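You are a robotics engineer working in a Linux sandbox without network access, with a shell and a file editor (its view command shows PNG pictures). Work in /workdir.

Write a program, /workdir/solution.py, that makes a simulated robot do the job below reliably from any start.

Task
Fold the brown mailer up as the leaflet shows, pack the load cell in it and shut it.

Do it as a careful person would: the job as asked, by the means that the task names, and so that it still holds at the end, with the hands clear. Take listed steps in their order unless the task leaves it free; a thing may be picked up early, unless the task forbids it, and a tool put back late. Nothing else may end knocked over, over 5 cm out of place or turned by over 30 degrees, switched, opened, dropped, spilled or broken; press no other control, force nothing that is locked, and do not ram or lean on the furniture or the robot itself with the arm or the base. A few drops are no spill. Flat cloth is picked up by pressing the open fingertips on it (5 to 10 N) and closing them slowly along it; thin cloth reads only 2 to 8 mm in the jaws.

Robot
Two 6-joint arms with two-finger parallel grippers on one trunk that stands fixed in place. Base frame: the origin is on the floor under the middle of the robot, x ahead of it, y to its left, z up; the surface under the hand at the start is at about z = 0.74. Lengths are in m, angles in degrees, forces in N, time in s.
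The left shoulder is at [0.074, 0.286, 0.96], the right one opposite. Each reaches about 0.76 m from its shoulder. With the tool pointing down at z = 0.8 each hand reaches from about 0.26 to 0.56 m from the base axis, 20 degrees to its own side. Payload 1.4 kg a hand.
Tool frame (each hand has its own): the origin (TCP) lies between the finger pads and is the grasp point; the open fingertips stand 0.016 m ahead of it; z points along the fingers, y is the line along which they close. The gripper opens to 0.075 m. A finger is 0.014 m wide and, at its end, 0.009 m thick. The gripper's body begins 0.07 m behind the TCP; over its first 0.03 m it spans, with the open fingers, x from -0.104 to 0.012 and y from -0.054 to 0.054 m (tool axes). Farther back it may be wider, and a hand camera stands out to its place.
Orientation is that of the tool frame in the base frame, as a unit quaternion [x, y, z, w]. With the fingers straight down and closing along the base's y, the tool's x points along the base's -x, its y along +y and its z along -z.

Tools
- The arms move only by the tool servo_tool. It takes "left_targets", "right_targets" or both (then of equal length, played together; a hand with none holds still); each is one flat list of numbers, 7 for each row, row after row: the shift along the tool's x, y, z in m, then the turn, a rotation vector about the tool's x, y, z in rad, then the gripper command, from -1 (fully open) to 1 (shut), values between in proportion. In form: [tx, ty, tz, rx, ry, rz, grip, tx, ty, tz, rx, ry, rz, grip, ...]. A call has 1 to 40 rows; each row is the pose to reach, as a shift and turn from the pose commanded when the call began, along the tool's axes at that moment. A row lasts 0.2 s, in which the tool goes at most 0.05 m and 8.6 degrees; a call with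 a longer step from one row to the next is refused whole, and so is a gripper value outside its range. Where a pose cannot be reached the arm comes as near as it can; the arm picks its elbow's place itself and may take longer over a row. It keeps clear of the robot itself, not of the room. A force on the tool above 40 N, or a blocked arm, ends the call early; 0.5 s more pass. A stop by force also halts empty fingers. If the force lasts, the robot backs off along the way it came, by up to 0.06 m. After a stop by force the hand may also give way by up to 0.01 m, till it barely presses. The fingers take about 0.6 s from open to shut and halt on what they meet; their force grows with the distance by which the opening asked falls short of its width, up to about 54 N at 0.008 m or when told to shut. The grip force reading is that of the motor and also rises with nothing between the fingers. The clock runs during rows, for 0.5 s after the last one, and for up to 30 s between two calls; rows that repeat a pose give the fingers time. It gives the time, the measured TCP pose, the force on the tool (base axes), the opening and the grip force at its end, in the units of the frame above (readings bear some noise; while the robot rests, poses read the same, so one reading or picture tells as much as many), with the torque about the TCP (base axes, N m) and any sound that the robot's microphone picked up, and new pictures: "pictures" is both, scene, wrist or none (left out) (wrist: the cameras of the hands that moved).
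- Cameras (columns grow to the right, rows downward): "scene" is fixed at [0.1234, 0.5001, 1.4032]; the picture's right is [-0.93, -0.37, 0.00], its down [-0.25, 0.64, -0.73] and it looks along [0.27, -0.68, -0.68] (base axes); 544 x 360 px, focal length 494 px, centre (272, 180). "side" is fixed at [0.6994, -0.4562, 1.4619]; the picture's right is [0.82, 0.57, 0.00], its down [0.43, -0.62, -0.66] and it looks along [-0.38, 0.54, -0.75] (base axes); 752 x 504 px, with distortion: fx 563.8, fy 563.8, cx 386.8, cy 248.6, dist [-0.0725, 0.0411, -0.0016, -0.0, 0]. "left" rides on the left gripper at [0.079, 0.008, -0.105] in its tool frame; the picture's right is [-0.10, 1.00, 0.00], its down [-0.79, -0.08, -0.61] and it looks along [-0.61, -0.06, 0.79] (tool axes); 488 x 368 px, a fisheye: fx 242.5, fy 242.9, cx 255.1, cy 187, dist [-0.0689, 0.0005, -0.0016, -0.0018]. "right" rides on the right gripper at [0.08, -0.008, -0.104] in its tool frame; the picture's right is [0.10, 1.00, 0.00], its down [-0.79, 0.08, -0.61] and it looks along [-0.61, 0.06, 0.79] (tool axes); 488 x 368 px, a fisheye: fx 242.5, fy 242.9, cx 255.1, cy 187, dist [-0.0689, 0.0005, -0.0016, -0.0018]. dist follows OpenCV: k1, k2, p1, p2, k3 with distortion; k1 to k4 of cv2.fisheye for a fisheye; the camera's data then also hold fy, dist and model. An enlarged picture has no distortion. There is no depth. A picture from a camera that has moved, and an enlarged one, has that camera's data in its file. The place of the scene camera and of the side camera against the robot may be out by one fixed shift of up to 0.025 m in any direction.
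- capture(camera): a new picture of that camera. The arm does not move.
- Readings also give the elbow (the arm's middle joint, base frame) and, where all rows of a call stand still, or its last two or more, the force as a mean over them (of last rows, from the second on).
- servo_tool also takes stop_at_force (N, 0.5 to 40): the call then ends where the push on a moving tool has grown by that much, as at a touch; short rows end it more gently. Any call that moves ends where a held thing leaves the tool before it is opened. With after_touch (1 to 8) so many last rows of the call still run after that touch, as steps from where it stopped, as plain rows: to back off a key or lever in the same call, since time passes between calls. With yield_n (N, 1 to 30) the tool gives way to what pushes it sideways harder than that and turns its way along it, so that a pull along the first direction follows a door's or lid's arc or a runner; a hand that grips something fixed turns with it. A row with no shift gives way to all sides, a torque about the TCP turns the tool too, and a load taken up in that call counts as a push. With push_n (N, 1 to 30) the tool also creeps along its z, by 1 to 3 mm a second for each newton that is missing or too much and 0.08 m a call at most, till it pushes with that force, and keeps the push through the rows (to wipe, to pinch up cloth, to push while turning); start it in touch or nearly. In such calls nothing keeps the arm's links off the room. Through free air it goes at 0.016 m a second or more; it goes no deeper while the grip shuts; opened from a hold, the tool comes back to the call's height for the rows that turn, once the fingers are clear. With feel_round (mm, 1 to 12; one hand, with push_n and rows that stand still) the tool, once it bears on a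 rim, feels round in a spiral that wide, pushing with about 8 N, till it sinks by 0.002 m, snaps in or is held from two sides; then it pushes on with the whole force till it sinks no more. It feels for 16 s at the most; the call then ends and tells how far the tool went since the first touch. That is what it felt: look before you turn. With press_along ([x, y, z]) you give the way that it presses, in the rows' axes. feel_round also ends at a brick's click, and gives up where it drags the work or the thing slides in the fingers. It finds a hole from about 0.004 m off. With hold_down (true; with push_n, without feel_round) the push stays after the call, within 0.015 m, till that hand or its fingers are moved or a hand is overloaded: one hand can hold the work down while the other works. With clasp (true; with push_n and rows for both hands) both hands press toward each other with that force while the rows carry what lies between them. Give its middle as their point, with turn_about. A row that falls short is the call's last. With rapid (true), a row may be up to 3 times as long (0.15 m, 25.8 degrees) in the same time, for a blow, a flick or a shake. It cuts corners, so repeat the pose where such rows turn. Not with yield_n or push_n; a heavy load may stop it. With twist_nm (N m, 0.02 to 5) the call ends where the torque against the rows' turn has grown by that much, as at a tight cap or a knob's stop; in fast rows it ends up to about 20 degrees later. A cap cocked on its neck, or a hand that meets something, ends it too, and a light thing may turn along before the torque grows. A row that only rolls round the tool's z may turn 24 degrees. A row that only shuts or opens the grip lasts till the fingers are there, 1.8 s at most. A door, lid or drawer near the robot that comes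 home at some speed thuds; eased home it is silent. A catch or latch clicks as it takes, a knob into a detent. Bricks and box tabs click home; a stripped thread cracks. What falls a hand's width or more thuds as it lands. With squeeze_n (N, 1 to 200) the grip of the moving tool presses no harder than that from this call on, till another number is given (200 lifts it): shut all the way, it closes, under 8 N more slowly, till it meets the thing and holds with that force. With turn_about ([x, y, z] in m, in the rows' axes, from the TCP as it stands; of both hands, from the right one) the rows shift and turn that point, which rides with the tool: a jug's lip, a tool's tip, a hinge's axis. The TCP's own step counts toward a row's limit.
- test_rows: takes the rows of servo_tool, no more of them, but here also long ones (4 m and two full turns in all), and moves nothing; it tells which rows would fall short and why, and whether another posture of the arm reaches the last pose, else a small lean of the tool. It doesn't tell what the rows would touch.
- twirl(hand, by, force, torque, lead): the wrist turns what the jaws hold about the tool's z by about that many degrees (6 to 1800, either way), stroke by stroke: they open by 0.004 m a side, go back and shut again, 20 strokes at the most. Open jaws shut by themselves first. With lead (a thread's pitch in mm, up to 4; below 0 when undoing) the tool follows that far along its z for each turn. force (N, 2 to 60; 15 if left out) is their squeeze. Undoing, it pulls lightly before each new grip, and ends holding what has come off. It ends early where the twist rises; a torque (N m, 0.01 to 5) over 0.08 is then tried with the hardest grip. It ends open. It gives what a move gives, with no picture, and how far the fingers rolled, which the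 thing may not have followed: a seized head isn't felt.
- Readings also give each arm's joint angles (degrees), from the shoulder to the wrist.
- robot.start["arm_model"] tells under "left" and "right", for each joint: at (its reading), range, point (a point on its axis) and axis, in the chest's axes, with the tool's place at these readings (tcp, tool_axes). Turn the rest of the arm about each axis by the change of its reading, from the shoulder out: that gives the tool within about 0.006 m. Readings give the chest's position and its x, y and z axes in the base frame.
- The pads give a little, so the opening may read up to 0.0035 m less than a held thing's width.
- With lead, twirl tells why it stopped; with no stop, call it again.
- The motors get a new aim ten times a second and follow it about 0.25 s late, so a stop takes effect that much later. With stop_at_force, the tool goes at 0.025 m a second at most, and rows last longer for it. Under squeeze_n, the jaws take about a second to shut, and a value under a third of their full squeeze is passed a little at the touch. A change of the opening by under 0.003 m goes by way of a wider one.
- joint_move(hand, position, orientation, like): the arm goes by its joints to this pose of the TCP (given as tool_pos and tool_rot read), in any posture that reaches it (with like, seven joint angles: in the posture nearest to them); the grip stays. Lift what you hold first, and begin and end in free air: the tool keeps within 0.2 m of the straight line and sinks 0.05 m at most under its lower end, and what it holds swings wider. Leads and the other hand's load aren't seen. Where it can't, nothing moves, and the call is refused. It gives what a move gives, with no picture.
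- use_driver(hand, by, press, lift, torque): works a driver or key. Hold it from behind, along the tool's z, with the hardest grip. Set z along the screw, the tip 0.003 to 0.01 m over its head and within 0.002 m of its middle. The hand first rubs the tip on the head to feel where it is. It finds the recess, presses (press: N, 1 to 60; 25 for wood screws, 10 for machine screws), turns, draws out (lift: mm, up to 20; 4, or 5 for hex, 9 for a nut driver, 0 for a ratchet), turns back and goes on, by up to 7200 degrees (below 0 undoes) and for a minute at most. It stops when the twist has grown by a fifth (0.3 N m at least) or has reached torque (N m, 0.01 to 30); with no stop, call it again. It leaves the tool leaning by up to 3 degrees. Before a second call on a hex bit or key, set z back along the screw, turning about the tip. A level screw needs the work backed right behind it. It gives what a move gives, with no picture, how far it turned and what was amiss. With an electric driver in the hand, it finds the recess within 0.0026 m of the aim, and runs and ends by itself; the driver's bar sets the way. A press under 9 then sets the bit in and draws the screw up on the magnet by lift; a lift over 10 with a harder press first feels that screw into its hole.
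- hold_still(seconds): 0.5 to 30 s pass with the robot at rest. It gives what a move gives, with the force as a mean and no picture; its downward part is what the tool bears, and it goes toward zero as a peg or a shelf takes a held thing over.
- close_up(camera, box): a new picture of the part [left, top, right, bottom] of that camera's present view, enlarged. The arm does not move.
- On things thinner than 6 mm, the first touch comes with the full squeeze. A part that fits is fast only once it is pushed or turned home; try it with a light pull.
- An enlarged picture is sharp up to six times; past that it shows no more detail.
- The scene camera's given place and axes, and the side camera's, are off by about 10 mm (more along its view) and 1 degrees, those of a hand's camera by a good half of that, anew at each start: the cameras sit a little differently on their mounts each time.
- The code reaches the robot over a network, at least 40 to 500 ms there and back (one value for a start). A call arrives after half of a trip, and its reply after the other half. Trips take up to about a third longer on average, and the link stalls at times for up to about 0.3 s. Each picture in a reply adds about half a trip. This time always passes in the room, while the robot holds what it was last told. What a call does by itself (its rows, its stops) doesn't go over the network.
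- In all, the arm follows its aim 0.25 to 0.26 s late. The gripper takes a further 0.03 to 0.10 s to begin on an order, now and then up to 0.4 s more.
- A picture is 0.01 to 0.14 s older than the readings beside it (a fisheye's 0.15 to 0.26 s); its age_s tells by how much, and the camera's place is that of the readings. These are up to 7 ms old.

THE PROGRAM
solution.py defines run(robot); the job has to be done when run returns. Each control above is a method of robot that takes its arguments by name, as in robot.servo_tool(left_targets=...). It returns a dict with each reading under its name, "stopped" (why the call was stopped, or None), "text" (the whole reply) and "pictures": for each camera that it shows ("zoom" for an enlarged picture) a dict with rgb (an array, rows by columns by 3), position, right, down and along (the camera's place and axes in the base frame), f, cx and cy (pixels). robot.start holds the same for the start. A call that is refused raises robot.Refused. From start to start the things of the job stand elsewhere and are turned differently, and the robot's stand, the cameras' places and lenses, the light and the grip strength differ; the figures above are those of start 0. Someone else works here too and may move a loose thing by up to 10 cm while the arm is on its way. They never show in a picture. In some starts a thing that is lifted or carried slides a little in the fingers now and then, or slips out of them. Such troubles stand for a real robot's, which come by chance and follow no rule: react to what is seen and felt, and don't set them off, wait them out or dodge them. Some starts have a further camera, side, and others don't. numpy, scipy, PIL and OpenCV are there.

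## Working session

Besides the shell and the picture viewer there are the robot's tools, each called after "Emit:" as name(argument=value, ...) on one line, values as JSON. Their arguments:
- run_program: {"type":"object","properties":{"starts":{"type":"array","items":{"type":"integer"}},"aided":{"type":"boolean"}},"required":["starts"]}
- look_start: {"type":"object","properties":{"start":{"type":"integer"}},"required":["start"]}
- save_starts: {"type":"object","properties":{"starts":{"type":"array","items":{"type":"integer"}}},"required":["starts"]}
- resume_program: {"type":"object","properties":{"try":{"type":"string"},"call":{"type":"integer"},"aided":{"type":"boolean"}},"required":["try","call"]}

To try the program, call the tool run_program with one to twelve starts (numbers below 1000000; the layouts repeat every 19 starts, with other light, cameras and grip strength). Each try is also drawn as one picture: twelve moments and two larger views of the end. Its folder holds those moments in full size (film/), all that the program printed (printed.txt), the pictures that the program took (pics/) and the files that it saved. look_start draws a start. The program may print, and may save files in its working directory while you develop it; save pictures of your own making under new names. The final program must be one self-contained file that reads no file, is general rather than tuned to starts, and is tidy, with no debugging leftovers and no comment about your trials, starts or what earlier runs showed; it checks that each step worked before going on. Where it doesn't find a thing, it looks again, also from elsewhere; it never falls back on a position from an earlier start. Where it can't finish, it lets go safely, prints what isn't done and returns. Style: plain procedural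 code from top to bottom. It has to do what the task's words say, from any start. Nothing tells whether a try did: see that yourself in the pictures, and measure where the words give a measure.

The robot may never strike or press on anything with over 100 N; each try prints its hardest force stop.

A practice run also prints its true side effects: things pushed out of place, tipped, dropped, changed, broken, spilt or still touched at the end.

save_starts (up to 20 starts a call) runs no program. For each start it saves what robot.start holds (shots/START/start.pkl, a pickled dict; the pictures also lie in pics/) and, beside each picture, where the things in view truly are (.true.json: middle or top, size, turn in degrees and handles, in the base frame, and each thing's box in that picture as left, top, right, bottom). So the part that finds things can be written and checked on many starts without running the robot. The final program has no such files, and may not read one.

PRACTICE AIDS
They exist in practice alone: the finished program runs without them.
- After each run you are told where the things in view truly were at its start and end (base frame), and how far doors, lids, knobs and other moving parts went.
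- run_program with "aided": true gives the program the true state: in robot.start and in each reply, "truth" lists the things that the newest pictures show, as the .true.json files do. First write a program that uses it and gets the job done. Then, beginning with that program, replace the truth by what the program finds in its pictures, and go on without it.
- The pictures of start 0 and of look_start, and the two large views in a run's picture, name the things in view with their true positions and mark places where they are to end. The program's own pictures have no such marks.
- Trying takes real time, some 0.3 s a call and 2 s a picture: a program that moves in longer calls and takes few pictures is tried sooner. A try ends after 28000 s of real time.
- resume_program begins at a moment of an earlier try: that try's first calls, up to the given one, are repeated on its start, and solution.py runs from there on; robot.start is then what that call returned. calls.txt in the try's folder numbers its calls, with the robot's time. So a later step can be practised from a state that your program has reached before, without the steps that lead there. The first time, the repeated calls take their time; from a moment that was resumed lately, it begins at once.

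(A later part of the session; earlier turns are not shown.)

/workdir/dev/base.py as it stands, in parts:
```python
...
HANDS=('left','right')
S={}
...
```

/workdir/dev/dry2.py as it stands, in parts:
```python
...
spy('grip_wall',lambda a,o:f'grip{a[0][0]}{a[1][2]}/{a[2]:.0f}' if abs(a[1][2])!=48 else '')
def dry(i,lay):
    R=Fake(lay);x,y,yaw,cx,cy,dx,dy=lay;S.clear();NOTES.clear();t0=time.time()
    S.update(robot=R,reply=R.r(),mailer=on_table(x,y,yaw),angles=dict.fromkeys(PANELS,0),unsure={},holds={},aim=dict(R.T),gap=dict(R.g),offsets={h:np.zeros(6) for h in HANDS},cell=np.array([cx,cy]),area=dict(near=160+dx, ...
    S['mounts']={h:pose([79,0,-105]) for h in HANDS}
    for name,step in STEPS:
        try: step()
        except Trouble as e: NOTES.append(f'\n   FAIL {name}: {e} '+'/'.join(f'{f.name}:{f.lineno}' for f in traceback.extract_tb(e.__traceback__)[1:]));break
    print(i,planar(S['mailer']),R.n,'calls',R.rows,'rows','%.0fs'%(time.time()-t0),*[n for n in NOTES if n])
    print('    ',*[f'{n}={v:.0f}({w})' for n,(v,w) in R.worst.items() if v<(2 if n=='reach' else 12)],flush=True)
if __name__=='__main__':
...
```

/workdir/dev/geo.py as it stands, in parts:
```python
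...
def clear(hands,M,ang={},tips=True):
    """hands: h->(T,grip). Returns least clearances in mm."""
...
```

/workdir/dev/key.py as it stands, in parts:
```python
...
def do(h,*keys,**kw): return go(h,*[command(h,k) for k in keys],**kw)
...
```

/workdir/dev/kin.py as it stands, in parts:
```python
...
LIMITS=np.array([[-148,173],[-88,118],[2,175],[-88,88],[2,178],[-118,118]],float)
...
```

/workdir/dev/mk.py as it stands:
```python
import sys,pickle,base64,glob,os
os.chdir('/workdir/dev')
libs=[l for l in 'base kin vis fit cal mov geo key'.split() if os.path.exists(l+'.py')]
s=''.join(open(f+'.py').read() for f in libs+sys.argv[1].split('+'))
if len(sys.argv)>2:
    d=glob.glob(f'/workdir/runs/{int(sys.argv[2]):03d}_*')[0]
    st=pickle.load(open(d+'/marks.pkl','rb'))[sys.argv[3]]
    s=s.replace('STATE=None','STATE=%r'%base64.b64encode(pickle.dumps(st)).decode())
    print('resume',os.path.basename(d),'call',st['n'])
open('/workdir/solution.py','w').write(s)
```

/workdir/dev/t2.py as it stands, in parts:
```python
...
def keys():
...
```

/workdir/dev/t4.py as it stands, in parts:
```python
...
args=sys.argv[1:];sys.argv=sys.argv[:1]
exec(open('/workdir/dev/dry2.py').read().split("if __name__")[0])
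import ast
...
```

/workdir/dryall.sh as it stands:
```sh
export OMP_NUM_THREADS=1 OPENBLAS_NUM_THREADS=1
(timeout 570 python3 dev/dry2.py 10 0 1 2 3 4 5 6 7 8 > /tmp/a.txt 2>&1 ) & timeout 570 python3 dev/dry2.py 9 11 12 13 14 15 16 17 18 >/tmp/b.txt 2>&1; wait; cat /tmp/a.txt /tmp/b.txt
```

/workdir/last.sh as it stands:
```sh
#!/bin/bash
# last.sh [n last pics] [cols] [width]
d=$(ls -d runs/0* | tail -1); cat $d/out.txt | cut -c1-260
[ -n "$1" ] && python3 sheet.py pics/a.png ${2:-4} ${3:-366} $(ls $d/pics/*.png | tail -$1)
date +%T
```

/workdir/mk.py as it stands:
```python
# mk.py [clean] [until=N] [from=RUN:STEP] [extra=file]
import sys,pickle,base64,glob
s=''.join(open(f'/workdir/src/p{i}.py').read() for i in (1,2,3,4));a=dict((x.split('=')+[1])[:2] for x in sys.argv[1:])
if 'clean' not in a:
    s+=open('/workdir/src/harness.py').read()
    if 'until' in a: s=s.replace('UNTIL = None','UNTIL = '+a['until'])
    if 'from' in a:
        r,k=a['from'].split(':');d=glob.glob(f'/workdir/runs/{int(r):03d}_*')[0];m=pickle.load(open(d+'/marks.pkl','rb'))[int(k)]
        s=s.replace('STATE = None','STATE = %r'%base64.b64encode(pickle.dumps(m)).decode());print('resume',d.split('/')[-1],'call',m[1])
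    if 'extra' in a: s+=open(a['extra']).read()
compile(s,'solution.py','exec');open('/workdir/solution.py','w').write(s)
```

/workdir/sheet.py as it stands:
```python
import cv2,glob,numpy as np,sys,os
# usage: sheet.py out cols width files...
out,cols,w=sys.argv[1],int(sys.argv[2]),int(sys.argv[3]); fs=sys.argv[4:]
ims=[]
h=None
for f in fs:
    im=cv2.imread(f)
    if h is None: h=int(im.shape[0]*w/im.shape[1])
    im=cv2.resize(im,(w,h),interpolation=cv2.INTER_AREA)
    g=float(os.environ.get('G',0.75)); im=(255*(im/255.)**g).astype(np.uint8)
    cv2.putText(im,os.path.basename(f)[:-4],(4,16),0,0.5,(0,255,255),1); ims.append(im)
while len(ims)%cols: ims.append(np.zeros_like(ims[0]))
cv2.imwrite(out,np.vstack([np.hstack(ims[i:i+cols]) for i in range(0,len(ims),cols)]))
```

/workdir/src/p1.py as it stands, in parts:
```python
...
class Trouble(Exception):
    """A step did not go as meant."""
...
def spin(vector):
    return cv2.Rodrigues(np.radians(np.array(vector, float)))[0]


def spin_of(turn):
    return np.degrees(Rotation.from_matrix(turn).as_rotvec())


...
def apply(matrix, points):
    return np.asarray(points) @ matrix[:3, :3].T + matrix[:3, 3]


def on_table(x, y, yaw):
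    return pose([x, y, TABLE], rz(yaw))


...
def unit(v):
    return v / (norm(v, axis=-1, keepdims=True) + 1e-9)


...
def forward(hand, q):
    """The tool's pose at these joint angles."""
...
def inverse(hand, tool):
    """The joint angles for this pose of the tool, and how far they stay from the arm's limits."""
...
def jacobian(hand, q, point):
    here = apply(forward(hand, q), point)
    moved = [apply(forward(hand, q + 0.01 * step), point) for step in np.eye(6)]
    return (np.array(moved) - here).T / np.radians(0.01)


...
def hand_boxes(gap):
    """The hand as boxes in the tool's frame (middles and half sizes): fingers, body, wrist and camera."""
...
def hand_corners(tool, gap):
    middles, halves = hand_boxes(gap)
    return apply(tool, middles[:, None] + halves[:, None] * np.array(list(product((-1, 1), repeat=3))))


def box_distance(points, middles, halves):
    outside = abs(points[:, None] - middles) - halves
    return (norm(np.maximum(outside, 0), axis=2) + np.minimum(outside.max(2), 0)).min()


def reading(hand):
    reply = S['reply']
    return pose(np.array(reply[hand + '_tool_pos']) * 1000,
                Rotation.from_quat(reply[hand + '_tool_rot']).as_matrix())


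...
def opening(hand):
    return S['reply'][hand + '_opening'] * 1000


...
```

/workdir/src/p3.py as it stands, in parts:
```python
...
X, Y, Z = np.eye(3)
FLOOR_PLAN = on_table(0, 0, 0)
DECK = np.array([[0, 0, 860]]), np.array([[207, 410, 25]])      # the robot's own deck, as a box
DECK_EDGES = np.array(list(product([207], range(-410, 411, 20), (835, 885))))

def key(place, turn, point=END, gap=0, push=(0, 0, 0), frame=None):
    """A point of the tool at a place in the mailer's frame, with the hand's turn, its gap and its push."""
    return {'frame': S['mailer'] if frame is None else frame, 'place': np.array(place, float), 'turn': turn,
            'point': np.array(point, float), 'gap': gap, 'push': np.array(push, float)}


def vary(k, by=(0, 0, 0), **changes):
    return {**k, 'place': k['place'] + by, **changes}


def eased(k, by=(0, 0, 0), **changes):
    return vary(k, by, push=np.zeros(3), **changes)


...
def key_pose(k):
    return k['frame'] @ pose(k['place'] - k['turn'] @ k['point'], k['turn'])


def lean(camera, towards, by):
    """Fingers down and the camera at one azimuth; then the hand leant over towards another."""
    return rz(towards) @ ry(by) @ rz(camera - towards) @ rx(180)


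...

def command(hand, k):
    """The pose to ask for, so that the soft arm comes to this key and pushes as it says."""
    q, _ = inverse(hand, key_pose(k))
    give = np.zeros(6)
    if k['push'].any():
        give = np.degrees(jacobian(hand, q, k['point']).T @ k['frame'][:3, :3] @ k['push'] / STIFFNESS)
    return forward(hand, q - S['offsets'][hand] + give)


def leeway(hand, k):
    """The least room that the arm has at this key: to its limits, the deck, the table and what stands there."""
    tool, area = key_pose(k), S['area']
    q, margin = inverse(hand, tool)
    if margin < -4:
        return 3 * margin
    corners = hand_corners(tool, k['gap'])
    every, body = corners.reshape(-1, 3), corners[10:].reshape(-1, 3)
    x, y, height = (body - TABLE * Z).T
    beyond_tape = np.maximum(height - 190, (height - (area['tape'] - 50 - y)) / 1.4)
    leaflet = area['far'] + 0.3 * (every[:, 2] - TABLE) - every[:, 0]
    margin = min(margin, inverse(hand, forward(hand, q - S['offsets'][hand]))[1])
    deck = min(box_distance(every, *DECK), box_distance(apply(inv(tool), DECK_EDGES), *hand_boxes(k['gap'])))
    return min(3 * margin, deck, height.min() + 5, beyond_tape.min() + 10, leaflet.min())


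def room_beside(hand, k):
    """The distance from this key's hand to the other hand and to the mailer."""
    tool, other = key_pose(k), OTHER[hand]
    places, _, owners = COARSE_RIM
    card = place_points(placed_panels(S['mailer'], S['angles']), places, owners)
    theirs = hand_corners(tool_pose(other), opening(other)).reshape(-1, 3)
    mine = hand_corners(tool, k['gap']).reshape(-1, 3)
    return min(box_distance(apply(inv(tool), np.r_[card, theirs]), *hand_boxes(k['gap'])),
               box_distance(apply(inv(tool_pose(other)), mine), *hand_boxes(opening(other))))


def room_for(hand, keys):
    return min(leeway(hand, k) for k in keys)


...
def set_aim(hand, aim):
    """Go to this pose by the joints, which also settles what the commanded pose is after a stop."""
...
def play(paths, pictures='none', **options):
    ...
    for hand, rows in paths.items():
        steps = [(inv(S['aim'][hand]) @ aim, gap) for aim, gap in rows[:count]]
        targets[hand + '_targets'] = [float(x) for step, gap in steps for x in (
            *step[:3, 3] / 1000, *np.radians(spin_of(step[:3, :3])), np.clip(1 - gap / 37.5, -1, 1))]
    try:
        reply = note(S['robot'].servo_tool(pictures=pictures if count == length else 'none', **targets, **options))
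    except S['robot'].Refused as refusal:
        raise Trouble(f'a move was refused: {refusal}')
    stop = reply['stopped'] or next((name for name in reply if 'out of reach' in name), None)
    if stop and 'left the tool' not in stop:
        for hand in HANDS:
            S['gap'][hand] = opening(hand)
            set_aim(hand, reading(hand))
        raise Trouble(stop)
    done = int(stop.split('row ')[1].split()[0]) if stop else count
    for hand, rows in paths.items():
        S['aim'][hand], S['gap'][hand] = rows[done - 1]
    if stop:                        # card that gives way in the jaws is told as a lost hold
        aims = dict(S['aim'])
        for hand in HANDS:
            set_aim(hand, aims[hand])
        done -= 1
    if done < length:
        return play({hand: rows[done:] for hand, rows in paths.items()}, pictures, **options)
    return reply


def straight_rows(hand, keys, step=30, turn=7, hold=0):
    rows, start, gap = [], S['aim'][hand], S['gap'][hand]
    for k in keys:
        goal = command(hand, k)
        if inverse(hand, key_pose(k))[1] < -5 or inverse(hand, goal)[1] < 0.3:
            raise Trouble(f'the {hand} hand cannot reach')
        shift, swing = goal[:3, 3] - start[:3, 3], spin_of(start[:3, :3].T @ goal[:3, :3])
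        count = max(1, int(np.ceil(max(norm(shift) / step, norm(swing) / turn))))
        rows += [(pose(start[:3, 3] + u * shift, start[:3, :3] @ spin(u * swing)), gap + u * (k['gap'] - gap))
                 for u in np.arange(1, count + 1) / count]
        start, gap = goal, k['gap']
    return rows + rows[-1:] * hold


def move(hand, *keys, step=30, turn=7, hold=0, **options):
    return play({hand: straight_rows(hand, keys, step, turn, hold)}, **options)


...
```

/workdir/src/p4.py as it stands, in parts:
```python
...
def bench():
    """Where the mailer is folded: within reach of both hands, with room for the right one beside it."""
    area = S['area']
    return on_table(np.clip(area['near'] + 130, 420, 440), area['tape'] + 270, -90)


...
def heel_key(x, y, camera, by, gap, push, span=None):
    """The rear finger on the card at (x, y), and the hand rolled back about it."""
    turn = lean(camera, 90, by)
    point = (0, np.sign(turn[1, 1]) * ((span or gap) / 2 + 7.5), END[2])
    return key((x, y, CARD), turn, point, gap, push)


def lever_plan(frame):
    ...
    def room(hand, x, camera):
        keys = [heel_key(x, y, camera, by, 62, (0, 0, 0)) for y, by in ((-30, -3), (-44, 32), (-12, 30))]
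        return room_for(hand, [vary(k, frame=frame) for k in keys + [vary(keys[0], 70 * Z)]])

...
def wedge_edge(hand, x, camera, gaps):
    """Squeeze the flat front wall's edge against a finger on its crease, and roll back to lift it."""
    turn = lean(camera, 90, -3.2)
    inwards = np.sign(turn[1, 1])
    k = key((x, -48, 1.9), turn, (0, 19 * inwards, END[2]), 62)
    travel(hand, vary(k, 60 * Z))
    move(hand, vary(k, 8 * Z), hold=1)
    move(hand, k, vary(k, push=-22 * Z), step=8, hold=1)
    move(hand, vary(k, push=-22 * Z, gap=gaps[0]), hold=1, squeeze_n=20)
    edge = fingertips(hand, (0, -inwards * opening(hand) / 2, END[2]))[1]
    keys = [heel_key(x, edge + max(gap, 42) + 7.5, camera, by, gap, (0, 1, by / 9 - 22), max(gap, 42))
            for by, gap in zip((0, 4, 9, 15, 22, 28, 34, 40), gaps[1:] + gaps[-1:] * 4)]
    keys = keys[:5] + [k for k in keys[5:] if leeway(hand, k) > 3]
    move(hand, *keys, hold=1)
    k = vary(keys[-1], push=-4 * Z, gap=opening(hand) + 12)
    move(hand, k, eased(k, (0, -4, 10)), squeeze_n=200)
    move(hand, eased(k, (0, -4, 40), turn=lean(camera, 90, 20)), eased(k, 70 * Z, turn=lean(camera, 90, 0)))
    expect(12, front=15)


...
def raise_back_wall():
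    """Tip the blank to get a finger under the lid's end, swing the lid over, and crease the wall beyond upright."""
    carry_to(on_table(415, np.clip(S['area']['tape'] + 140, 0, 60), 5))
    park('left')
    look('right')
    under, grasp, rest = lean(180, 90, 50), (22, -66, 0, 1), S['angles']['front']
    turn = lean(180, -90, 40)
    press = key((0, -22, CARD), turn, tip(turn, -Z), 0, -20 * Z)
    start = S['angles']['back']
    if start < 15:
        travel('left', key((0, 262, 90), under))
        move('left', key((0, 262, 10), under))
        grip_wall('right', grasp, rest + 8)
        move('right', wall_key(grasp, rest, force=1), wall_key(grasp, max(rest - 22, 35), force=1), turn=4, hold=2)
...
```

```bash
cd /workdir; python3 - <<'E'
s=open('src/p3.py').read()
old=s[s.index("def command(hand, k):"):s.index("def leeway(hand, k):")]
new='''def joints_for(hand, k):
    """The joint angles to ask for, so that the soft arm comes to this key and pushes as it says; and their margin."""
    q, margin = inverse(hand, key_pose(k))
    if k['push'].any():
        q = q + np.degrees(jacobian(hand, q, k['point']).T @ k['frame'][:3, :3] @ k['push'] / STIFFNESS)
    q = q - S['offsets'][hand]
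    return q, min(margin + 3, inverse(hand, forward(hand, q))[1], (q - LIMITS[:, 0]).min(), (LIMITS[:, 1] - q).min())


def command(hand, k):
    """The pose to ask for at this key. At the edge of the arm's reach, the hand is turned as little as will do."""
    turns = [spin(2 * unit(np.array(axis))) for axis in product((-1, 0, 1), repeat=3)]
    for _ in range(12):
        q, margin = joints_for(hand, k)
        if margin > 2:
            return forward(hand, q)
        k = max((vary(k, turn=turn @ k['turn']) for turn in turns), key=lambda trial: joints_for(hand, trial)[1])
    raise Trouble(f'the {hand} hand cannot reach')


'''
s=s.replace(old,new)
s=s.replace("""    turns = [spin(2 * unit(np.array(axis))) for axis in product((-1, 0, 1), repeat=3)]
    for _ in range(12):""","""    for _ in range(12):""").replace("for turn in turns), key=lambda trial","for turn in NUDGES), key=lambda trial")
s=s.replace("FLOOR_PLAN = on_table(0, 0, 0)\n","FLOOR_PLAN = on_table(0, 0, 0)\nNUDGES = [spin(2 * unit(np.array(axis))) for axis in product((-1, 0, 1), repeat=3)]\n")
s=s.replace("""        if inverse(hand, key_pose(k))[1] < -5 or inverse(hand, goal)[1] < 0.3:
            raise Trouble(f'the {hand} hand cannot reach')
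""","")
s=s.replace("""    if inverse(hand, key_pose(k))[1] < -5 or inverse(hand, goal)[1] < 0.3:
        raise Trouble(f'the {hand} hand cannot reach')
""","")
old=s[s.index("    stop = reply['stopped'] or next"):s.index("    if done < length:")]
new='''    stop = reply['stopped']
    if stop and 'left the tool' not in stop:        # card that gives way in the jaws is told as a lost hold
        for hand in HANDS:
            S['gap'][hand] = opening(hand)
            set_aim(hand, reading(hand))
        raise Trouble(stop)
    done = int(stop.split('row ')[1].split()[0]) if stop else count
    for hand, rows in paths.items():
        S['aim'][hand], S['gap'][hand] = rows[done - 1]
    for hand in HANDS:
        if stop or any(name.startswith(hand) and 'out of reach' in name for name in reply):
            set_aim(hand, S['aim'][hand])
    done -= bool(stop)
'''
s=s.replace(old,new)
open('src/p3.py','w').write(s)
s=open('src/p4.py').read()
s=s.replace("on_table(np.clip(area['near'] + 130, 420, 440), area['tape'] + 270, -90)","on_table(415, max(area['tape'] + 175, 40), -89)")
s=s.replace("lean(180, 90, 50), (22, -66, 0, 1), S","lean(180, 90, 50), (-22, -66, 0, 1), S")
s=s.replace("""    k = vary(keys[-1], push=-4 * Z, gap=opening(hand) + 12)
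    move(hand, k, eased(k, (0, -4, 10)), squeeze_n=200)
    move(hand, eased(k, (0, -4, 40), turn=lean(camera, 90, 20)), eased(k, 70 * Z, turn=lean(camera, 90, 0)))
""","""    k = vary(keys[-1], push=-4 * Z, gap=opening(hand) + 12)
    move(hand, k, eased(k, (0, -4, 10)), squeeze_n=200)
    move(hand, eased(k, (0, -4, 40), turn=lean(camera, 90, 20)), eased(k, (0, 10, 70), turn=lean(camera, 90, 8)))
""")
open('src/p4.py','w').write(s)
E
grep -rh "out of reach" runs/*/out.txt | sort | uniq -c | sort -rn | head -5 | cut -c1-300; grep -rh "left the tool" runs/*/out.txt runs/*/calls.txt | head -3 | cut -c1-300; bash dryall.sh
```

```text
      5     if ik(h,C)[1]<0.5 or m<-5: raise RuntimeError(f'out of reach {h} {q} {k["p"]}')
      3 !! left hand out of reach, approached as far as the arm can row 1 (row 1: the arm would meet the robot's body; short by 0.026 m and 6.0 degrees)
      3 !! left hand out of reach, approached as far as the arm can row 1 (row 1: the arm would meet the robot's body; short by 0.003 m and 6.0 degrees)
      2 !! left hand out of reach, approached as far as the arm can row 2 (row 2: the arm would meet the other arm; short by 0.006 m and 0.0 degrees)
      2 !! left hand out of reach, approached as far as the arm can row 1 (row 1: the arm would meet the robot's body; short by 0.027 m and 6.0 degrees)
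STOP stopped in row 3 (right hand): the held thing left the tool; the commanded pose is now the measured one
STOP stopped in row 3 (right hand): the held thing left the tool; the commanded pose is now the measured one
STOP stopped in row 5 (right hand): the held thing left the tool; the commanded pose is now the measured one
10 [415.  40. -89.] 306 calls 2162 rows 34s cell wedgel lev lev gripl0/64 gripr0/62 gripl-25/81 cell
     neck=-16(r:raise_right_side/lift_side:[428]) hands=-28(r:close_right_side/seat_tab:[499]) card=8(r:pack_cell/carry_cell/travel:[49])
0 [415.  40. -89.] 315 calls 2293 rows 40s cell slide wedger lev lev gripl0/74 gripr0/62 gripl-25/81 cell
     deck=-0(r:set_cell_aside/carry_cell:[58]) hands=-28(r:close_right_side/seat_tab:[499])
1 [415.  40. -89.] 306 calls 2243 rows 34s cell wedgel lev lev gripr-25/66 gripr0/64 gripl-25/83 cell
     deck=7(l:carry_to:[272]) neck=7(r:raise_right_side/lift_side:[425]) hands=-28(r:close_right_side/seat_tab:[499])
2 [415.  40. -89.] 306 calls 2283 rows 34s cell wedger lev lev gripr0/71 gripr0/59 gripl-25/78 cell
     deck=-25(r:raise_front_wall/wedge_edge:[141]) hands=-28(r:close_right_side/seat_tab:[499])
3 [415.  40. -89.] 314 calls 2321 rows 35s cell wedgel lev lev lev gripl0/84 gripr0/62 gripl-25/81 cell
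     neck=-16(r:raise_right_side/lift_side:[428]) hands=-28(r:close_right_side/seat_tab:[499]) card=8(r:pack_cell/carry_cell/travel:[49])
4 [415.  40. -89.] 317 calls 2285 rows 35s cell wedgel lev lev gripl0/66 gripr0/66 gripr0/64 gripl-25/83 cell
     deck=7(l:carry_to:[272]) neck=-21(r:raise_right_side/lift_side:[428]) hands=-28(r:close_right_side/seat_tab:[499]) card=8(r:pack_cell/carry_cell/travel:[49])
5 [415. 125. -89.] 306 calls 2204 rows 35s slide wedgel lev lev gripl0/64 gripr0/62 gripl0/91 cell
     deck=-8(l:raise_front_wall/wedge_edge:[141]) neck=-12(r:raise_right_side/lift_side:[425]) hands=-42(r:close_right_side/seat_tab:[499]) cell=5(r:fold_ears/fold_ear:[374]) card=9(r:pack_cell/carry_cell/travel:[49])
6 [415.  75. -89.] 315 calls 2307 rows 29s cell slide wedgel lev lev gripl0/86 gripr0/64 gripl0/93 cell
     deck=-15(l:raise_front_wall/wedge_edge:[141]) neck=-6(r:raise_right_side/lift_side:[434]) hands=-34(r:close_right_side/seat_tab:[499]) cell=5(r:fold_ears/fold_ear:[374]) card=4(r:pack_cell/carry_cell/travel:[49])
7 [415.  75. -89.] 315 calls 2232 rows 35s cell slide wedgel lev lev gripl0/64 gripr0/62 gripl0/91 cell
     deck=-6(l:raise_back_wall/carry_to/grip_wall:[215]) neck=-6(r:raise_right_side/lift_side:[434]) hands=-34(r:close_right_side/seat_tab:[499]) cell=5(r:fold_ears/fold_ear:[374]) card=4(r:pack_cell/carry_cell/travel:[49])
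8 [415.  40. -89.] 306 calls 2169 rows 23s cell wedgel lev lev gripl0/76 gripr0/64 gripl-25/83 cell
     deck=-1(l:raise_front_wall/wedge_edge:[141]) neck=-21(r:raise_right_side/lift_side:[428]) hands=-28(r:close_right_side/seat_tab:[499]) card=8(r:pack_cell/carry_cell/travel:[49])
9 [415.  40. -89.] 322 calls 2271 rows 44s cell slide slide wedgel lev lev gripl0/66 gripr0/64 gripl-25/83 cell
     deck=0(l:raise_front_wall/slide_within_reach:[118]) hands=-28(r:close_right_side/seat_tab:[499])
11 [415.  40. -89.] 306 calls 2218 rows 34s cell wedgel lev lev gripr0/96 gripr0/64 gripl-25/83 cell
     deck=7(l:raise_front_wall/lever_wall:[170]) neck=2(r:raise_right_side/lift_side:[425]) hands=-28(r:close_right_side/seat_tab:[499])
12 [415.  40. -89.] 306 calls 2246 rows 34s cell wedgel lev lev gripr0/66 gripr0/64 gripl-25/83 cell
     deck=7(l:carry_to:[272]) neck=7(r:raise_right_side/lift_side:[425]) hands=-28(r:close_right_side/seat_tab:[499])
13 [415.  75. -89.] 308 calls 2227 rows 35s wedgel lev lev gripl0/66 gripr0/66 gripr0/64 gripl0/93 cell
     neck=-23(r:raise_right_side/lift_side:[428]) hands=-34(r:close_right_side/seat_tab:[499]) cell=5(r:fold_ears/fold_ear:[374]) card=9(r:pack_cell/carry_cell/travel:[49])
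14 [415. 125. -89.] 322 calls 2300 rows 42s cell slide slide wedgel lev lev gripl0/66 gripr0/64 gripl0/93 cell
     deck=11(l:raise_back_wall/carry_to/grip_wall:[216]) neck=-10(r:raise_right_side/lift_side:[425]) hands=-42(r:close_right_side/seat_tab:[499]) cell=5(r:fold_ears/fold_ear:[374]) card=5(r:pack_cell/carry_cell/travel:[49])
15 [415.  75. -89.] 315 calls 2188 rows 37s cell slide wedgel lev lev gripl0/76 gripr0/64 gripl0/93 cell
     neck=-17(r:raise_right_side/lift_side:[429]) hands=-34(r:close_right_side/seat_tab:[499]) card=5(r:pack_cell/carry_cell/travel:[49])
16 [415.  40. -89.] 306 calls 2172 rows 31s cell wedgel lev lev gripl0/76 gripr0/64 gripl-25/83 cell
     deck=6(l:raise_front_wall/wedge_edge:[141]) neck=-16(r:raise_right_side/lift_side:[428]) hands=-28(r:close_right_side/seat_tab:[499]) card=8(r:pack_cell/carry_cell/travel:[49])
17 [415. 125. -89.] 308 calls 2199 rows 25s wedgel lev lev gripl0/96 gripr-25/66 gripr0/64 gripl0/93 cell
     deck=12(r:raise_back_wall/carry_to:[272]) neck=-23(r:raise_right_side/lift_side:[428]) hands=-42(r:close_right_side/seat_tab:[499]) cell=9(r:fold_ears/fold_ear:[374]) card=9(r:pack_cell/carry_cell/travel:[49])
18 [415.  75. -89.] 306 calls 2186 rows 30s cell wedgel lev lev gripl0/61 gripr0/59 gripl0/88 cell
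     deck=-7(l:raise_front_wall/wedge_edge:[141]) neck=-20(r:raise_right_side/lift_side:[425]) hands=-34(r:close_right_side/seat_tab:[499]) card=5(r:pack_cell/carry_cell/travel:[49])
```

```bash
cd /workdir; sed -i "s/max(area\['tape'\] + 175, 40)/max(area['tape'] + 260, 40)/" src/p4.py; python3 - <<'E'
s=open('dev/dry2.py').read()
s=s.replace("def dry(i,lay):","""_cmd=command;NUD={}
def command(hand,k):
    T=_cmd(hand,k);a=norm(spin_of(T[:3,:3].T@forward(hand,joints_for(hand,k)[0])[:3,:3])) if joints_for(hand,k)[1]<=2 else 0
    if a>3:
        f=[f for f in traceback.extract_stack() if f.filename=='p4'][-1];n=f'{hand[0]}:{f.name}:{f.lineno}';NUD[n]=max(NUD.get(n,0),round(a))
    return T
def dry(i,lay):
    NUD.clear()""").replace(",flush=True)",",*[f'{n}~{a}' for n,a in NUD.items()],flush=True)")
open('dev/dry2.py','w').write(s)
E
python3 dev/dry2.py 5 13 & python3 dev/dry2.py 14 4; wait
```

```text
5 [415. 210. -89.] 306 calls 2222 rows 32s slide wedgel lev lev gripl0/64 gripr0/62 gripl0/91 cell
     deck=-8(l:raise_front_wall/wedge_edge:[141]) neck=9(r:pack_cell/carry_cell:[51]) hands=-37(r:close_right_side/seat_tab:[499]) l:fold_ear:373~6 l:lift_side:424~8 r:seat_tab:499~5 l:fold_wings:644~8 l:fold_wings:653~10 l:fold_wing:593~10 l:fold_wing:594~4 l:leave_wing:613~6 l:fold_flap:669~4
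14 [415. 210. -89.] 322 calls 2309 rows 37s cell slide slide wedgel lev lev gripl0/66 gripr0/64 gripl0/93 cell
     deck=11(l:raise_back_wall/carry_to/grip_wall:[216]) neck=4(r:raise_back_wall:[320]) hands=-37(r:close_right_side/seat_tab:[499]) cell=11(r:raise_back_wall:[335]) l:fold_ear:373~6 l:lift_side:424~8 r:seat_tab:499~5 l:fold_wings:644~8 l:fold_wings:653~10 l:fold_wing:593~10 l:fold_wing:594~4 l:leave_wing:613~6 l:fold_flap:669~4
13 [415. 160. -89.] 308 calls 2258 rows 37s wedgel lev lev gripl0/66 gripr0/66 gripr0/64 gripl0/93 cell
     hands=-47(r:close_right_side/seat_tab:[499]) l:fold_wings:644~4 l:fold_wings:653~4 l:fold_wing:593~4
4 [415. 110. -89.] 317 calls 2308 rows 37s cell wedgel lev lev gripl0/66 gripr0/66 gripr0/64 gripl-25/83 cell
     deck=7(l:carry_to:[272]) hands=-40(r:close_right_side/seat_tab:[499])
```

View /workdir/start0/pics/000_scene.png

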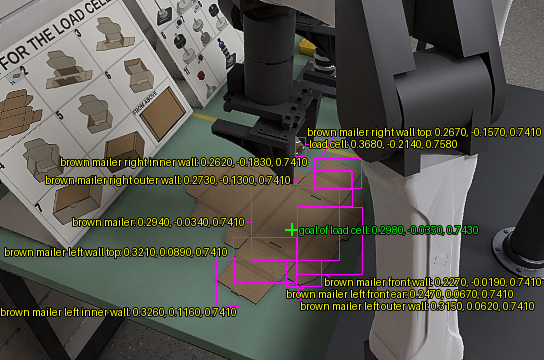

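```bash
cd /workdir; python3 - <<'E'
s=open('src/p3.py').read()
old=s[s.index("def leeway(hand, k):"):s.index("def room_beside")]
new='''def leeway(hand, k):
    """The least room that the arm has at this key: to its limits, the deck, the table and what stands there."""
    tool, area = key_pose(k), S['area']
    q, margin = joints_for(hand, k)
    if margin < -4:
        return 3 * margin
    corners = hand_corners(tool, k['gap'])
    every, body = corners.reshape(-1, 3), corners[10:].reshape(-1, 3)
    _, y, height = (body - TABLE * Z).T
    beyond_tape = np.maximum(height - 190, (height - (area['tape'] - 50 - y)) / 1.4)
    leaflet = area['far'] + 0.3 * (every[:, 2] - TABLE) - every[:, 0]
    deck = [min(box_distance(hand_corners(there, k['gap']).reshape(-1, 3), *DECK),
                box_distance(apply(inv(there), DECK_EDGES), *hand_boxes(k['gap'])))
            for there in (tool, forward(hand, q))]
    return min(3 * margin, *deck, height.min() + 5, beyond_tape.min() + 10, leaflet.min())


'''
s=s.replace(old,new)
open('src/p3.py','w').write(s)
s=open('src/p4.py').read()
s=s.replace("""        keys = [heel_key(x, y, camera, by, 62, (0, 0, 0)) for y, by in ((-30, -3), (-44, 32), (-12, 30))]
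        return room_for(hand, [vary(k, frame=frame) for k in keys + [vary(keys[0], 70 * Z)]])""","""        keys = [heel_key(x, y, camera, by, 62, -20 * Z) for y, by in ((-30, -3), (-44, 30), (-12, 26))]
        return room_for(hand, [vary(k, frame=frame) for k in keys + [eased(keys[0], 70 * Z)]])""")
open('src/p4.py','w').write(s)
E
bash dryall.sh | cut -c1-220
```

```text
10 [415. 110. -89.] 306 calls 2186 rows 36s cell wedgel lev lev gripl0/64 gripr0/62 gripl-25/81 cell
     hands=-40(r:close_right_side/seat_tab:[499])
0 [415.  40. -89.] 315 calls 2296 rows 46s cell slide wedger lev lev gripl0/71 gripr0/59 gripl-25/78 cell
     deck=-1(l:raise_back_wall/carry_to/grip_wall:[215]) hands=-28(r:close_right_side/seat_tab:[499])
1 [415.  60. -89.] 306 calls 2247 rows 37s cell wedgel lev lev gripr-25/66 gripr0/64 gripl-25/83 cell
     deck=7(l:carry_to:[272]) hands=-32(r:close_right_side/seat_tab:[499])
2 [415.  40. -89.] 306 calls 2283 rows 37s cell wedger lev lev gripr0/64 gripr0/62 gripl-25/81 cell
     deck=-18(r:raise_front_wall/wedge_edge:[141]) hands=-28(r:close_right_side/seat_tab:[499])
3 [415. 110. -89.] 306 calls 2279 rows 38s cell wedgel lev lev gripl0/81 gripr0/59 gripl-25/78 cell
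     hands=-40(r:close_right_side/seat_tab:[499])
4 [415. 110. -89.] 317 calls 2308 rows 42s cell wedgel lev lev gripl0/66 gripr0/66 gripr0/64 gripl-25/83 cell
     deck=7(l:carry_to:[272]) hands=-40(r:close_right_side/seat_tab:[499])
5 [415. 210. -89.] 313 calls 2310 rows 36s wedgel lev lev lev lev gripl0/66 gripr0/64 gripl0/92 cell
     neck=9(r:pack_cell/carry_cell:[51]) hands=-37(r:close_right_side/seat_tab:[499]) l:fold_ear:373~6 l:lift_side:424~8 r:seat_tab:499~5 l:fold_wings:644~8 l:fold_wings:653~10 l:fold_wing:593~10 l:fold_wing:594~4 l:leav
6 [415. 160. -89.] 322 calls 2359 rows 60s cell slide slide wedgel lev lev gripl0/86 gripr0/64 gripl0/93 cell
     neck=10(r:raise_right_side/lift_side:[425]) hands=-47(r:close_right_side/seat_tab:[499]) l:fold_wings:644~4 l:fold_wings:653~4 l:fold_wing:593~4
7 [415. 160. -89.] 323 calls 2335 rows 46s cell slide wedgel lev lev lev gripl0/64 gripr0/62 gripl0/91 cell
     deck=-6(l:raise_back_wall/carry_to/grip_wall:[215]) neck=10(r:raise_right_side/lift_side:[425]) hands=-47(r:close_right_side/seat_tab:[499]) l:fold_wings:644~4 l:fold_wings:653~4 l:fold_wing:593~4
8 [415. 110. -89.] 315 calls 2239 rows 39s cell slide wedgel lev lev gripl0/66 gripr0/64 gripl-25/83 cell
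     deck=7(l:carry_to:[272]) hands=-40(r:close_right_side/seat_tab:[499])
9 [415.  40. -89.] 322 calls 2271 rows 58s cell slide slide wedgel lev lev gripl0/66 gripr0/64 gripl-25/83 cell
     deck=0(l:raise_front_wall/slide_within_reach:[118]) hands=-28(r:close_right_side/seat_tab:[499])
11 [415.  60. -89.] 306 calls 2224 rows 35s cell wedgel lev lev gripr0/96 gripr0/64 gripl-25/83 cell
     deck=7(l:raise_front_wall/lever_wall:[170]) neck=10(r:raise_right_side/lift_side:[425]) hands=-32(r:close_right_side/seat_tab:[499])
12 [415.  60. -89.] 306 calls 2250 rows 33s cell wedgel lev lev gripr0/66 gripr0/64 gripl-25/83 cell
     deck=7(l:carry_to:[272]) hands=-32(r:close_right_side/seat_tab:[499])
13 [415. 160. -89.] 308 calls 2258 rows 39s wedgel lev lev gripl0/66 gripr0/66 gripr0/64 gripl0/93 cell
     hands=-47(r:close_right_side/seat_tab:[499]) l:fold_wings:644~4 l:fold_wings:653~4 l:fold_wing:593~4
14 [415. 210. -89.] 322 calls 2312 rows 61s cell slide slide wedgel lev lev gripl0/66 gripr0/64 gripl0/93 cell
     neck=4(r:raise_back_wall:[320]) hands=-37(r:close_right_side/seat_tab:[499]) cell=11(r:raise_back_wall:[335]) l:fold_ear:373~6 l:lift_side:424~8 r:seat_tab:499~5 l:fold_wings:644~8 l:fold_wings:653~10 l:fold_wing:59
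15 [415. 160. -89.] 315 calls 2250 rows 48s cell slide wedgel lev lev gripl0/64 gripr0/62 gripl0/91 cell
     deck=10(l:carry_to:[272]) hands=-47(r:close_right_side/seat_tab:[499]) l:fold_wings:644~4 l:fold_wings:653~4 l:fold_wing:593~4
16 [415. 110. -89.] 306 calls 2195 rows 36s cell wedgel lev lev gripl0/76 gripr0/64 gripl-25/83 cell
     deck=6(l:raise_front_wall/wedge_edge:[141]) hands=-40(r:close_right_side/seat_tab:[499])
17 [415. 210. -89.] 308 calls 2216 rows 38s wedgel lev lev gripl0/96 gripr-25/66 gripr0/64 gripl0/93 cell
     deck=12(r:raise_back_wall/carry_to:[272]) neck=10(r:raise_back_wall:[320]) hands=-37(r:close_right_side/seat_tab:[499]) l:fold_ear:373~6 l:lift_side:424~8 r:seat_tab:499~5 l:fold_wings:644~8 l:fold_wings:653~10 l:fo
18 [415. 160. -89.] 306 calls 2272 rows 32s cell wedgel lev lev gripl0/61 gripr0/59 gripl0/88 cell
     deck=2(l:raise_back_wall/carry_to/grip_wall:[215]) hands=-47(r:close_right_side/seat_tab:[499]) l:fold_wings:644~4 l:fold_wings:653~4 l:fold_wing:593~4
```

```bash
cd /workdir; python3 mk.py
```

```text
(no output)
```

Emit:
run_program(starts=[10], aided=true)

```text
start 10: the program crashed; ended at 0 s after 0 calls; force stops 0; side effects: none; picture: runs/064_start10/film.png
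truly, at the start (base frame, m): brown mailer middle [0.4, 0.043, 0.741], turned -73.0 degrees; load cell middle [0.547, -0.141, 0.758], turned 27.0 degrees; brown mailer inside top [0.404, 0.044, 0.743], turned -73.0 degrees; brown mailer left front ear middle [0.31, 0.108, 0.741], turned to -0.0 degrees (shut 90.0, open 0.0); red cable nut middle [0.435, -0.377, 0.897], turned -90.0 degrees; brown mailer left outer wall middle [0.371, 0.137, 0.741], turned to -0.0 degrees (shut 90.0, open 0.0); cable bushing middle [0.435, -0.377, 0.881], turned -90.0 degrees; brown mailer left wall top middle [0.363, 0.163, 0.741], turned to -0.0 degrees (shut 90.0, open 0.0); brown mailer front wall middle [0.335, 0.023, 0.741], turned to 0.0 degrees (shut 90.0, open 0.0); blue head plate middle [0.435, -0.377, 0.869], turned -90.0 degrees; brown mailer left inner wall middle [0.355, 0.189, 0.741], turned to -0.0 degrees (shut 90.0, open 0.0); rubber middle [0.435, -0.377, 0.855], turned -90.0 degrees; neck disc middle [0.435, -0.377, 0.842], turned -90.0 degrees; brown mailer left back ear middle [0.438, 0.148, 0.741], turned to 0.0 degrees (shut 90.0, open 0.0); rubber middle [0.435, -0.377, 0.83], turned -90.0 degrees; brown mailer back wall middle [0.466, 0.064, 0.741], turned to -0.0 degrees (shut 90.0, open 0.0)
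truly, at the end (base frame, m): brown mailer middle [0.4, 0.043, 0.741], turned -73.0 degrees; load cell middle [0.547, -0.141, 0.758], turned 27.0 degrees; brown mailer inside top [0.404, 0.044, 0.743], turned -73.0 degrees; brown mailer left front ear middle [0.31, 0.108, 0.741], turned to -0.0 degrees (shut 90.0, open 0.0); red cable nut middle [0.435, -0.377, 0.897], turned -90.0 degrees; brown mailer left outer wall middle [0.371, 0.137, 0.741], turned to -0.0 degrees (shut 90.0, open 0.0); cable bushing middle [0.435, -0.377, 0.881], turned -90.0 degrees; brown mailer left wall top middle [0.363, 0.163, 0.741], turned to -0.0 degrees (shut 90.0, open 0.0); brown mailer front wall middle [0.335, 0.023, 0.741], turned to 0.0 degrees (shut 90.0, open 0.0); blue head plate middle [0.435, -0.377, 0.869], turned -90.0 degrees; brown mailer left inner wall middle [0.355, 0.189, 0.741], turned to -0.0 degrees (shut 90.0, open 0.0); rubber middle [0.435, -0.377, 0.855], turned -90.0 degrees; neck disc middle [0.435, -0.377, 0.842], turned -90.0 degrees; brown mailer left back ear middle [0.438, 0.148, 0.741], turned to 0.0 degrees (shut 90.0, open 0.0); rubber middle [0.435, -0.377, 0.83], turned -90.0 degrees; brown mailer back wall middle [0.466, 0.064, 0.741], turned to -0.0 degrees (shut 90.0, open 0.0)
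truly, parts that move: brown mailer left front ear turns from 90 (shut) to 0 (open) degrees: -0 at the start, -0 to -0 on the way, -0 at the end; brown mailer left outer wall turns from 90 (shut) to 0 (open) degrees: -0 at the start, -0 to -0 on the way, -0 at the end; brown mailer left wall top turns from 90 (shut) to 0 (open) degrees: -0 at the start, -0 to -0 on the way, -0 at the end; brown mailer front wall turns from 90 (shut) to 0 (open) degrees: 0 at the start, 0 to 0 on the way, 0 at the end; brown mailer left inner wall turns from 90 (shut) to 0 (open) degrees: -0 at the start, -0 to -0 on the way, -0 at the end; brown mailer left back ear turns from 90 (shut) to 0 (open) degrees: 0 at the start, 0 to 0 on the way, 0 at the end; brown mailer back wall turns from 90 (shut) to 0 (open) degrees: -0 at the start, -0 to -0 on the way, -0 at the end
Traceback (most recent call last):
  File "solution.py", line 1805, in run
    say('==', index, name, 'call', N[0], 't', S['reply']['clock'], {k: int(v) for k, v in S['area'].items()} if index == 2 else '')
    ~~~^^^^^^^^^^^^^^^^^^^^^^^^^^^^^^^^^^^^^^^^^^^^^^^^^^^^^^^^^^^^^^^^^^^^^^^^^^^^^^^^^^^^^^^^^^^^^^^^^^^^^^^^^^^^^^^^^^^^^^^^^^^^
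  File "solution.py", line 1734, in say
    def say(*a): print(*a, file=TXT, flush=True)
                 ~~~~~^^^^^^^^^^^^^^^^^^^^^^^^^^
TypeError: print_() got an unexpected keyword argument 'file'

During handling of the above exception, another exception occurred:

Traceback (most recent call last):
  File "solution.py", line 1809, in run
    say('CRASH', '\n'.join(l for l in traceback.format_exc().split('\n')[-7:]))
    ~~~^^^^^^^^^^^^^^^^^^^^^^^^^^^^^^^^^^^^^^^^^^^^^^^^^^^^^^^^^^^^^^^^^^^^^^^^
  File "solution.py", line 1734, in say
    def say(*a): print(*a, file=TXT, flush=True)
                 ~~~~~^^^^^^^^^^^^^^^^^^^^^^^^^^
TypeError: print_() got an unexpected keyword argument 'file'
```

```bash
cd /workdir; ./last.sh
```

```text
12:39:17
```

```bash
cd /workdir; sed -i "s/^def say(\*a): print(\*a, file=TXT, flush=True)/def say(*a): TXT.write(' '.join(map(str, a)) + '\\\\n'); TXT.flush()/" src/harness.py; grep -n "^def say" src/harness.py; python3 mk.py
```

```text
10:def say(*a): TXT.write(' '.join(map(str, a)) + '\n'); TXT.flush()
```

Emit:
run_program(starts=[10], aided=true)

```text
start 10: the program ran to its end; ended at 603 s after 240 calls; force stops 0; side effects: none; picture: runs/065_start10/film.png
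truly, at the start (base frame, m): brown mailer middle [0.4, 0.043, 0.741], turned -73.0 degrees; load cell middle [0.547, -0.141, 0.758], turned 27.0 degrees; brown mailer inside top [0.404, 0.044, 0.743], turned -73.0 degrees; brown mailer left front ear middle [0.31, 0.108, 0.741], turned to -0.0 degrees (shut 90.0, open 0.0); red cable nut middle [0.435, -0.377, 0.897], turned -90.0 degrees; brown mailer left outer wall middle [0.371, 0.137, 0.741], turned to -0.0 degrees (shut 90.0, open 0.0); cable bushing middle [0.435, -0.377, 0.881], turned -90.0 degrees; brown mailer left wall top middle [0.363, 0.163, 0.741], turned to -0.0 degrees (shut 90.0, open 0.0); brown mailer front wall middle [0.335, 0.023, 0.741], turned to 0.0 degrees (shut 90.0, open 0.0); blue head plate middle [0.435, -0.377, 0.869], turned -90.0 degrees; brown mailer left inner wall middle [0.355, 0.189, 0.741], turned to -0.0 degrees (shut 90.0, open 0.0); rubber middle [0.435, -0.377, 0.855], turned -90.0 degrees; neck disc middle [0.435, -0.377, 0.842], turned -90.0 degrees; brown mailer left back ear middle [0.438, 0.148, 0.741], turned to 0.0 degrees (shut 90.0, open 0.0); rubber middle [0.435, -0.377, 0.83], turned -90.0 degrees; brown mailer back wall middle [0.466, 0.064, 0.741], turned to -0.0 degrees (shut 90.0, open 0.0)
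truly, at the end (base frame, m): brown mailer middle [0.355, 0.181, 0.777], turned -89.0 degrees; load cell middle [0.596, -0.133, 0.758], turned 27.0 degrees; brown mailer inside top [0.359, 0.181, 0.774], turned -89.0 degrees; brown mailer left front ear middle [0.353, 0.254, 0.827], turned to 79.1 degrees (shut 90.0, open 0.0); red cable nut middle [0.435, -0.377, 0.897], turned -90.0 degrees; cable bushing middle [0.435, -0.377, 0.881], turned -90.0 degrees; blue head plate middle [0.435, -0.377, 0.869], turned -90.0 degrees; brown mailer front wall middle [0.336, 0.181, 0.835], turned to 56.2 degrees (shut 90.0, open 0.0); rubber middle [0.435, -0.377, 0.855], turned -90.0 degrees; brown mailer left wall top middle [0.388, 0.285, 0.802], turned to 34.4 degrees (shut 90.0, open 0.0); neck disc middle [0.435, -0.377, 0.842], turned -90.0 degrees; brown mailer left inner wall middle [0.398, 0.263, 0.81], turned to 70.1 degrees (shut 90.0, open 0.0); brown mailer left outer wall middle [0.37, 0.269, 0.788], turned to 52.3 degrees (shut 90.0, open 0.0); rubber middle [0.435, -0.377, 0.83], turned -90.0 degrees; neck disc middle [0.435, -0.377, 0.817], turned -90.0 degrees; rubber middle [0.435, -0.377, 0.805], turned -90.0 degrees
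truly, parts that move: brown mailer left front ear turns from 90 (shut) to 0 (open) degrees: -0 at the start, -0 to 145.8 on the way, 79.1 at the end; brown mailer left outer wall turns from 90 (shut) to 0 (open) degrees: -0 at the start, -0 to 90.5 on the way, 52.3 at the end; brown mailer left wall top turns from 90 (shut) to 0 (open) degrees: -0 at the start, -0 to 66 on the way, 34.4 at the end; brown mailer front wall turns from 90 (shut) to 0 (open) degrees: 0 at the start, 0 to 109.5 on the way, 56.2 at the end; brown mailer left inner wall turns from 90 (shut) to 0 (open) degrees: -0 at the start, -0 to 122.5 on the way, 70.1 at the end; brown mailer left back ear turns from 90 (shut) to 0 (open) degrees: 0 at the start, 0 to 151 on the way, 79.4 at the end; brown mailer back wall turns from 90 (shut) to 0 (open) degrees: -0 at the start, -0 to 102.2 on the way, 53.1 at the end; brown mailer left lid wing turns from 90 (shut) to 0 (open) degrees: 0 at the start, 0 to 0.2 on the way, 0.2 at the end
```

```bash
cd /workdir; ./last.sh
```

```text
== 0 find the blank call 0 t 0.0 
== 1 calibrate the arms call 8 t 10.5 
  cal 13 worst 3.1 [ 1.9 -0.1 -0.3 -2.7  0.8 -1.8] [-1.   0.2 -0.   1.2  3.2  1. ] q 0.9456521739130435
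== 2 set the load cell aside call 24 t 70.2 {'tape': -152, 'near': 208, 'far': 664, 'left': 308}
  25 cell [ 548. -161.] [  1. -20.]
  34 cell [ 597. -156.] [  1. -23.]
== 3 raise the front wall call 35 t 100.4 
  37 look l [406  32 -74] [  6.1 -10.9  -1.4]  q 0.96
  45 look l [407  33 -74] [ 6.9 -9.5 -1.4] front=10/9 q 0.96
  53 look l [407  33 -74] [  5.8 -10.6  -1.5] front=29/28 q 0.96
  61 look l [406  33 -75] [  6.1 -10.1  -1.5] front=45/45 q 0.98
  69 look l [408  34 -75] [  5.4 -10.2  -1.5] front=57/56 q 0.97
== 4 raise the back wall call 69 t 166.7 
  71 look l [409  34 -74] [  5.8 -10.2  -1.5] front=57/56 q 0.95
  80 look l [409  14   5] [  5.5 -12.4  -1.6] front=61/56 q 1.00
  82 look r [409  16   6] [  5.5 -10.1  -1.3] front=56/56 q 0.98
  103 look r [409  -8   4] [  5.3 -10.9  -1.3] front=56/56 back=57/57 lid=2/1 q 0.94
== 5 turn the mailer to face the robot call 103 t 265.2 
  105 look l [407 -10   3] [  3.4 -12.9  -1.8] front=59/56 back=56/57 q 0.99
  114 look l [420 111 -89] [ 8.7 -9.7 -2. ] front=57/56 back=52/53 q 0.95
== 6 fold the left ears in call 114 t 298.2 
  115 look r [420 112 -89] [ 9.1 -9.2 -2. ] front=57/56 back=52/53 q 0.95
  121 look l [419 114 -88] [ 9.  -9.7 -2.1] front=90/89 back=51/52 q 0.96
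  130 look l [419 113 -89] [  7.6 -10.5  -1.5] front=92/89 back=49/51 frontearL=90/79 backearL=86/81 q 0.96
== 7 fold the right ears in call 130 t 342.9 
  131 look l [419 113 -89] [  7.8 -10.8  -1.5] front=92/89 back=49/51 frontearL=90/79 q 0.97
  140 look r [422 114 -88] [ 8.6 -9.1 -1.2] front=88/89 back=50/51 frontearL=90/79 q 0.99
  149 look r [422 114 -88] [ 8.5 -8.7 -1.2] front=88/89 back=50/49 frontearL=90/79 frontearR=86/80 backearR=84/84 q 0.98
== 8 raise the right side wall call 149 t 390.1 
  150 look r [421 115 -88] [ 8.5 -8.4 -1.2] front=88/89 back=50/49 frontearL=90/79 q 0.97
  159 look r [422 116 -89] [ 8.5 -8.3 -1.6] front=91/89 back=48/49 outerR=45/44 frontearL=90/79 q 0.97
== 9 roll the left side wall over call 159 t 413.9 
  160 look r [421 116 -89] [ 8.2 -8.4 -1.6] front=89/89 back=49/49 frontearL=90/79 q 0.97
  169 look l [421 115 -89] [  7.3 -10.   -1.8] front=90/89 back=50/49 frontearL=90/79 q 0.95
  ! 178 ['tuck_side'] stopped stopped in row 4 (left hand): the held thing left the tool; the commanded pose is now the measured one
  ! 180 ['set_aim'] stopped stopped (left hand): the held thing left the tool; the commanded pose is now the measured one
  ! 180 ['set_aim'] stopped (left hand) the held thing left the tool; the commanded pose is now the measured one
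  ! 181 ['tuck_side'] stopped stopped in row 1 (left hand): the held thing left the tool; the commanded pose is now the measured one
  189 look r [425 115 -89] [  9.  -10.   -1.7] front=87/89 back=55/54 outerL=88/90 topL=87/58 innerL=95/121 q 0.85
  195 look r [425 113 -89] [  9.7 -11.7  -2.4] front=81/89 back=67/54 lid=8/28 topL=87/59 innerL=95/120 q 0.71
>> 216 Trying to roll the left side wall over: the mailer cannot be made out.
>> 227 Trying to roll the left side wall over: the mailer cannot be made out.
>> 235 Trying to roll the left side wall over: the mailer cannot be made out.
FAILED 9
12:55:42
```

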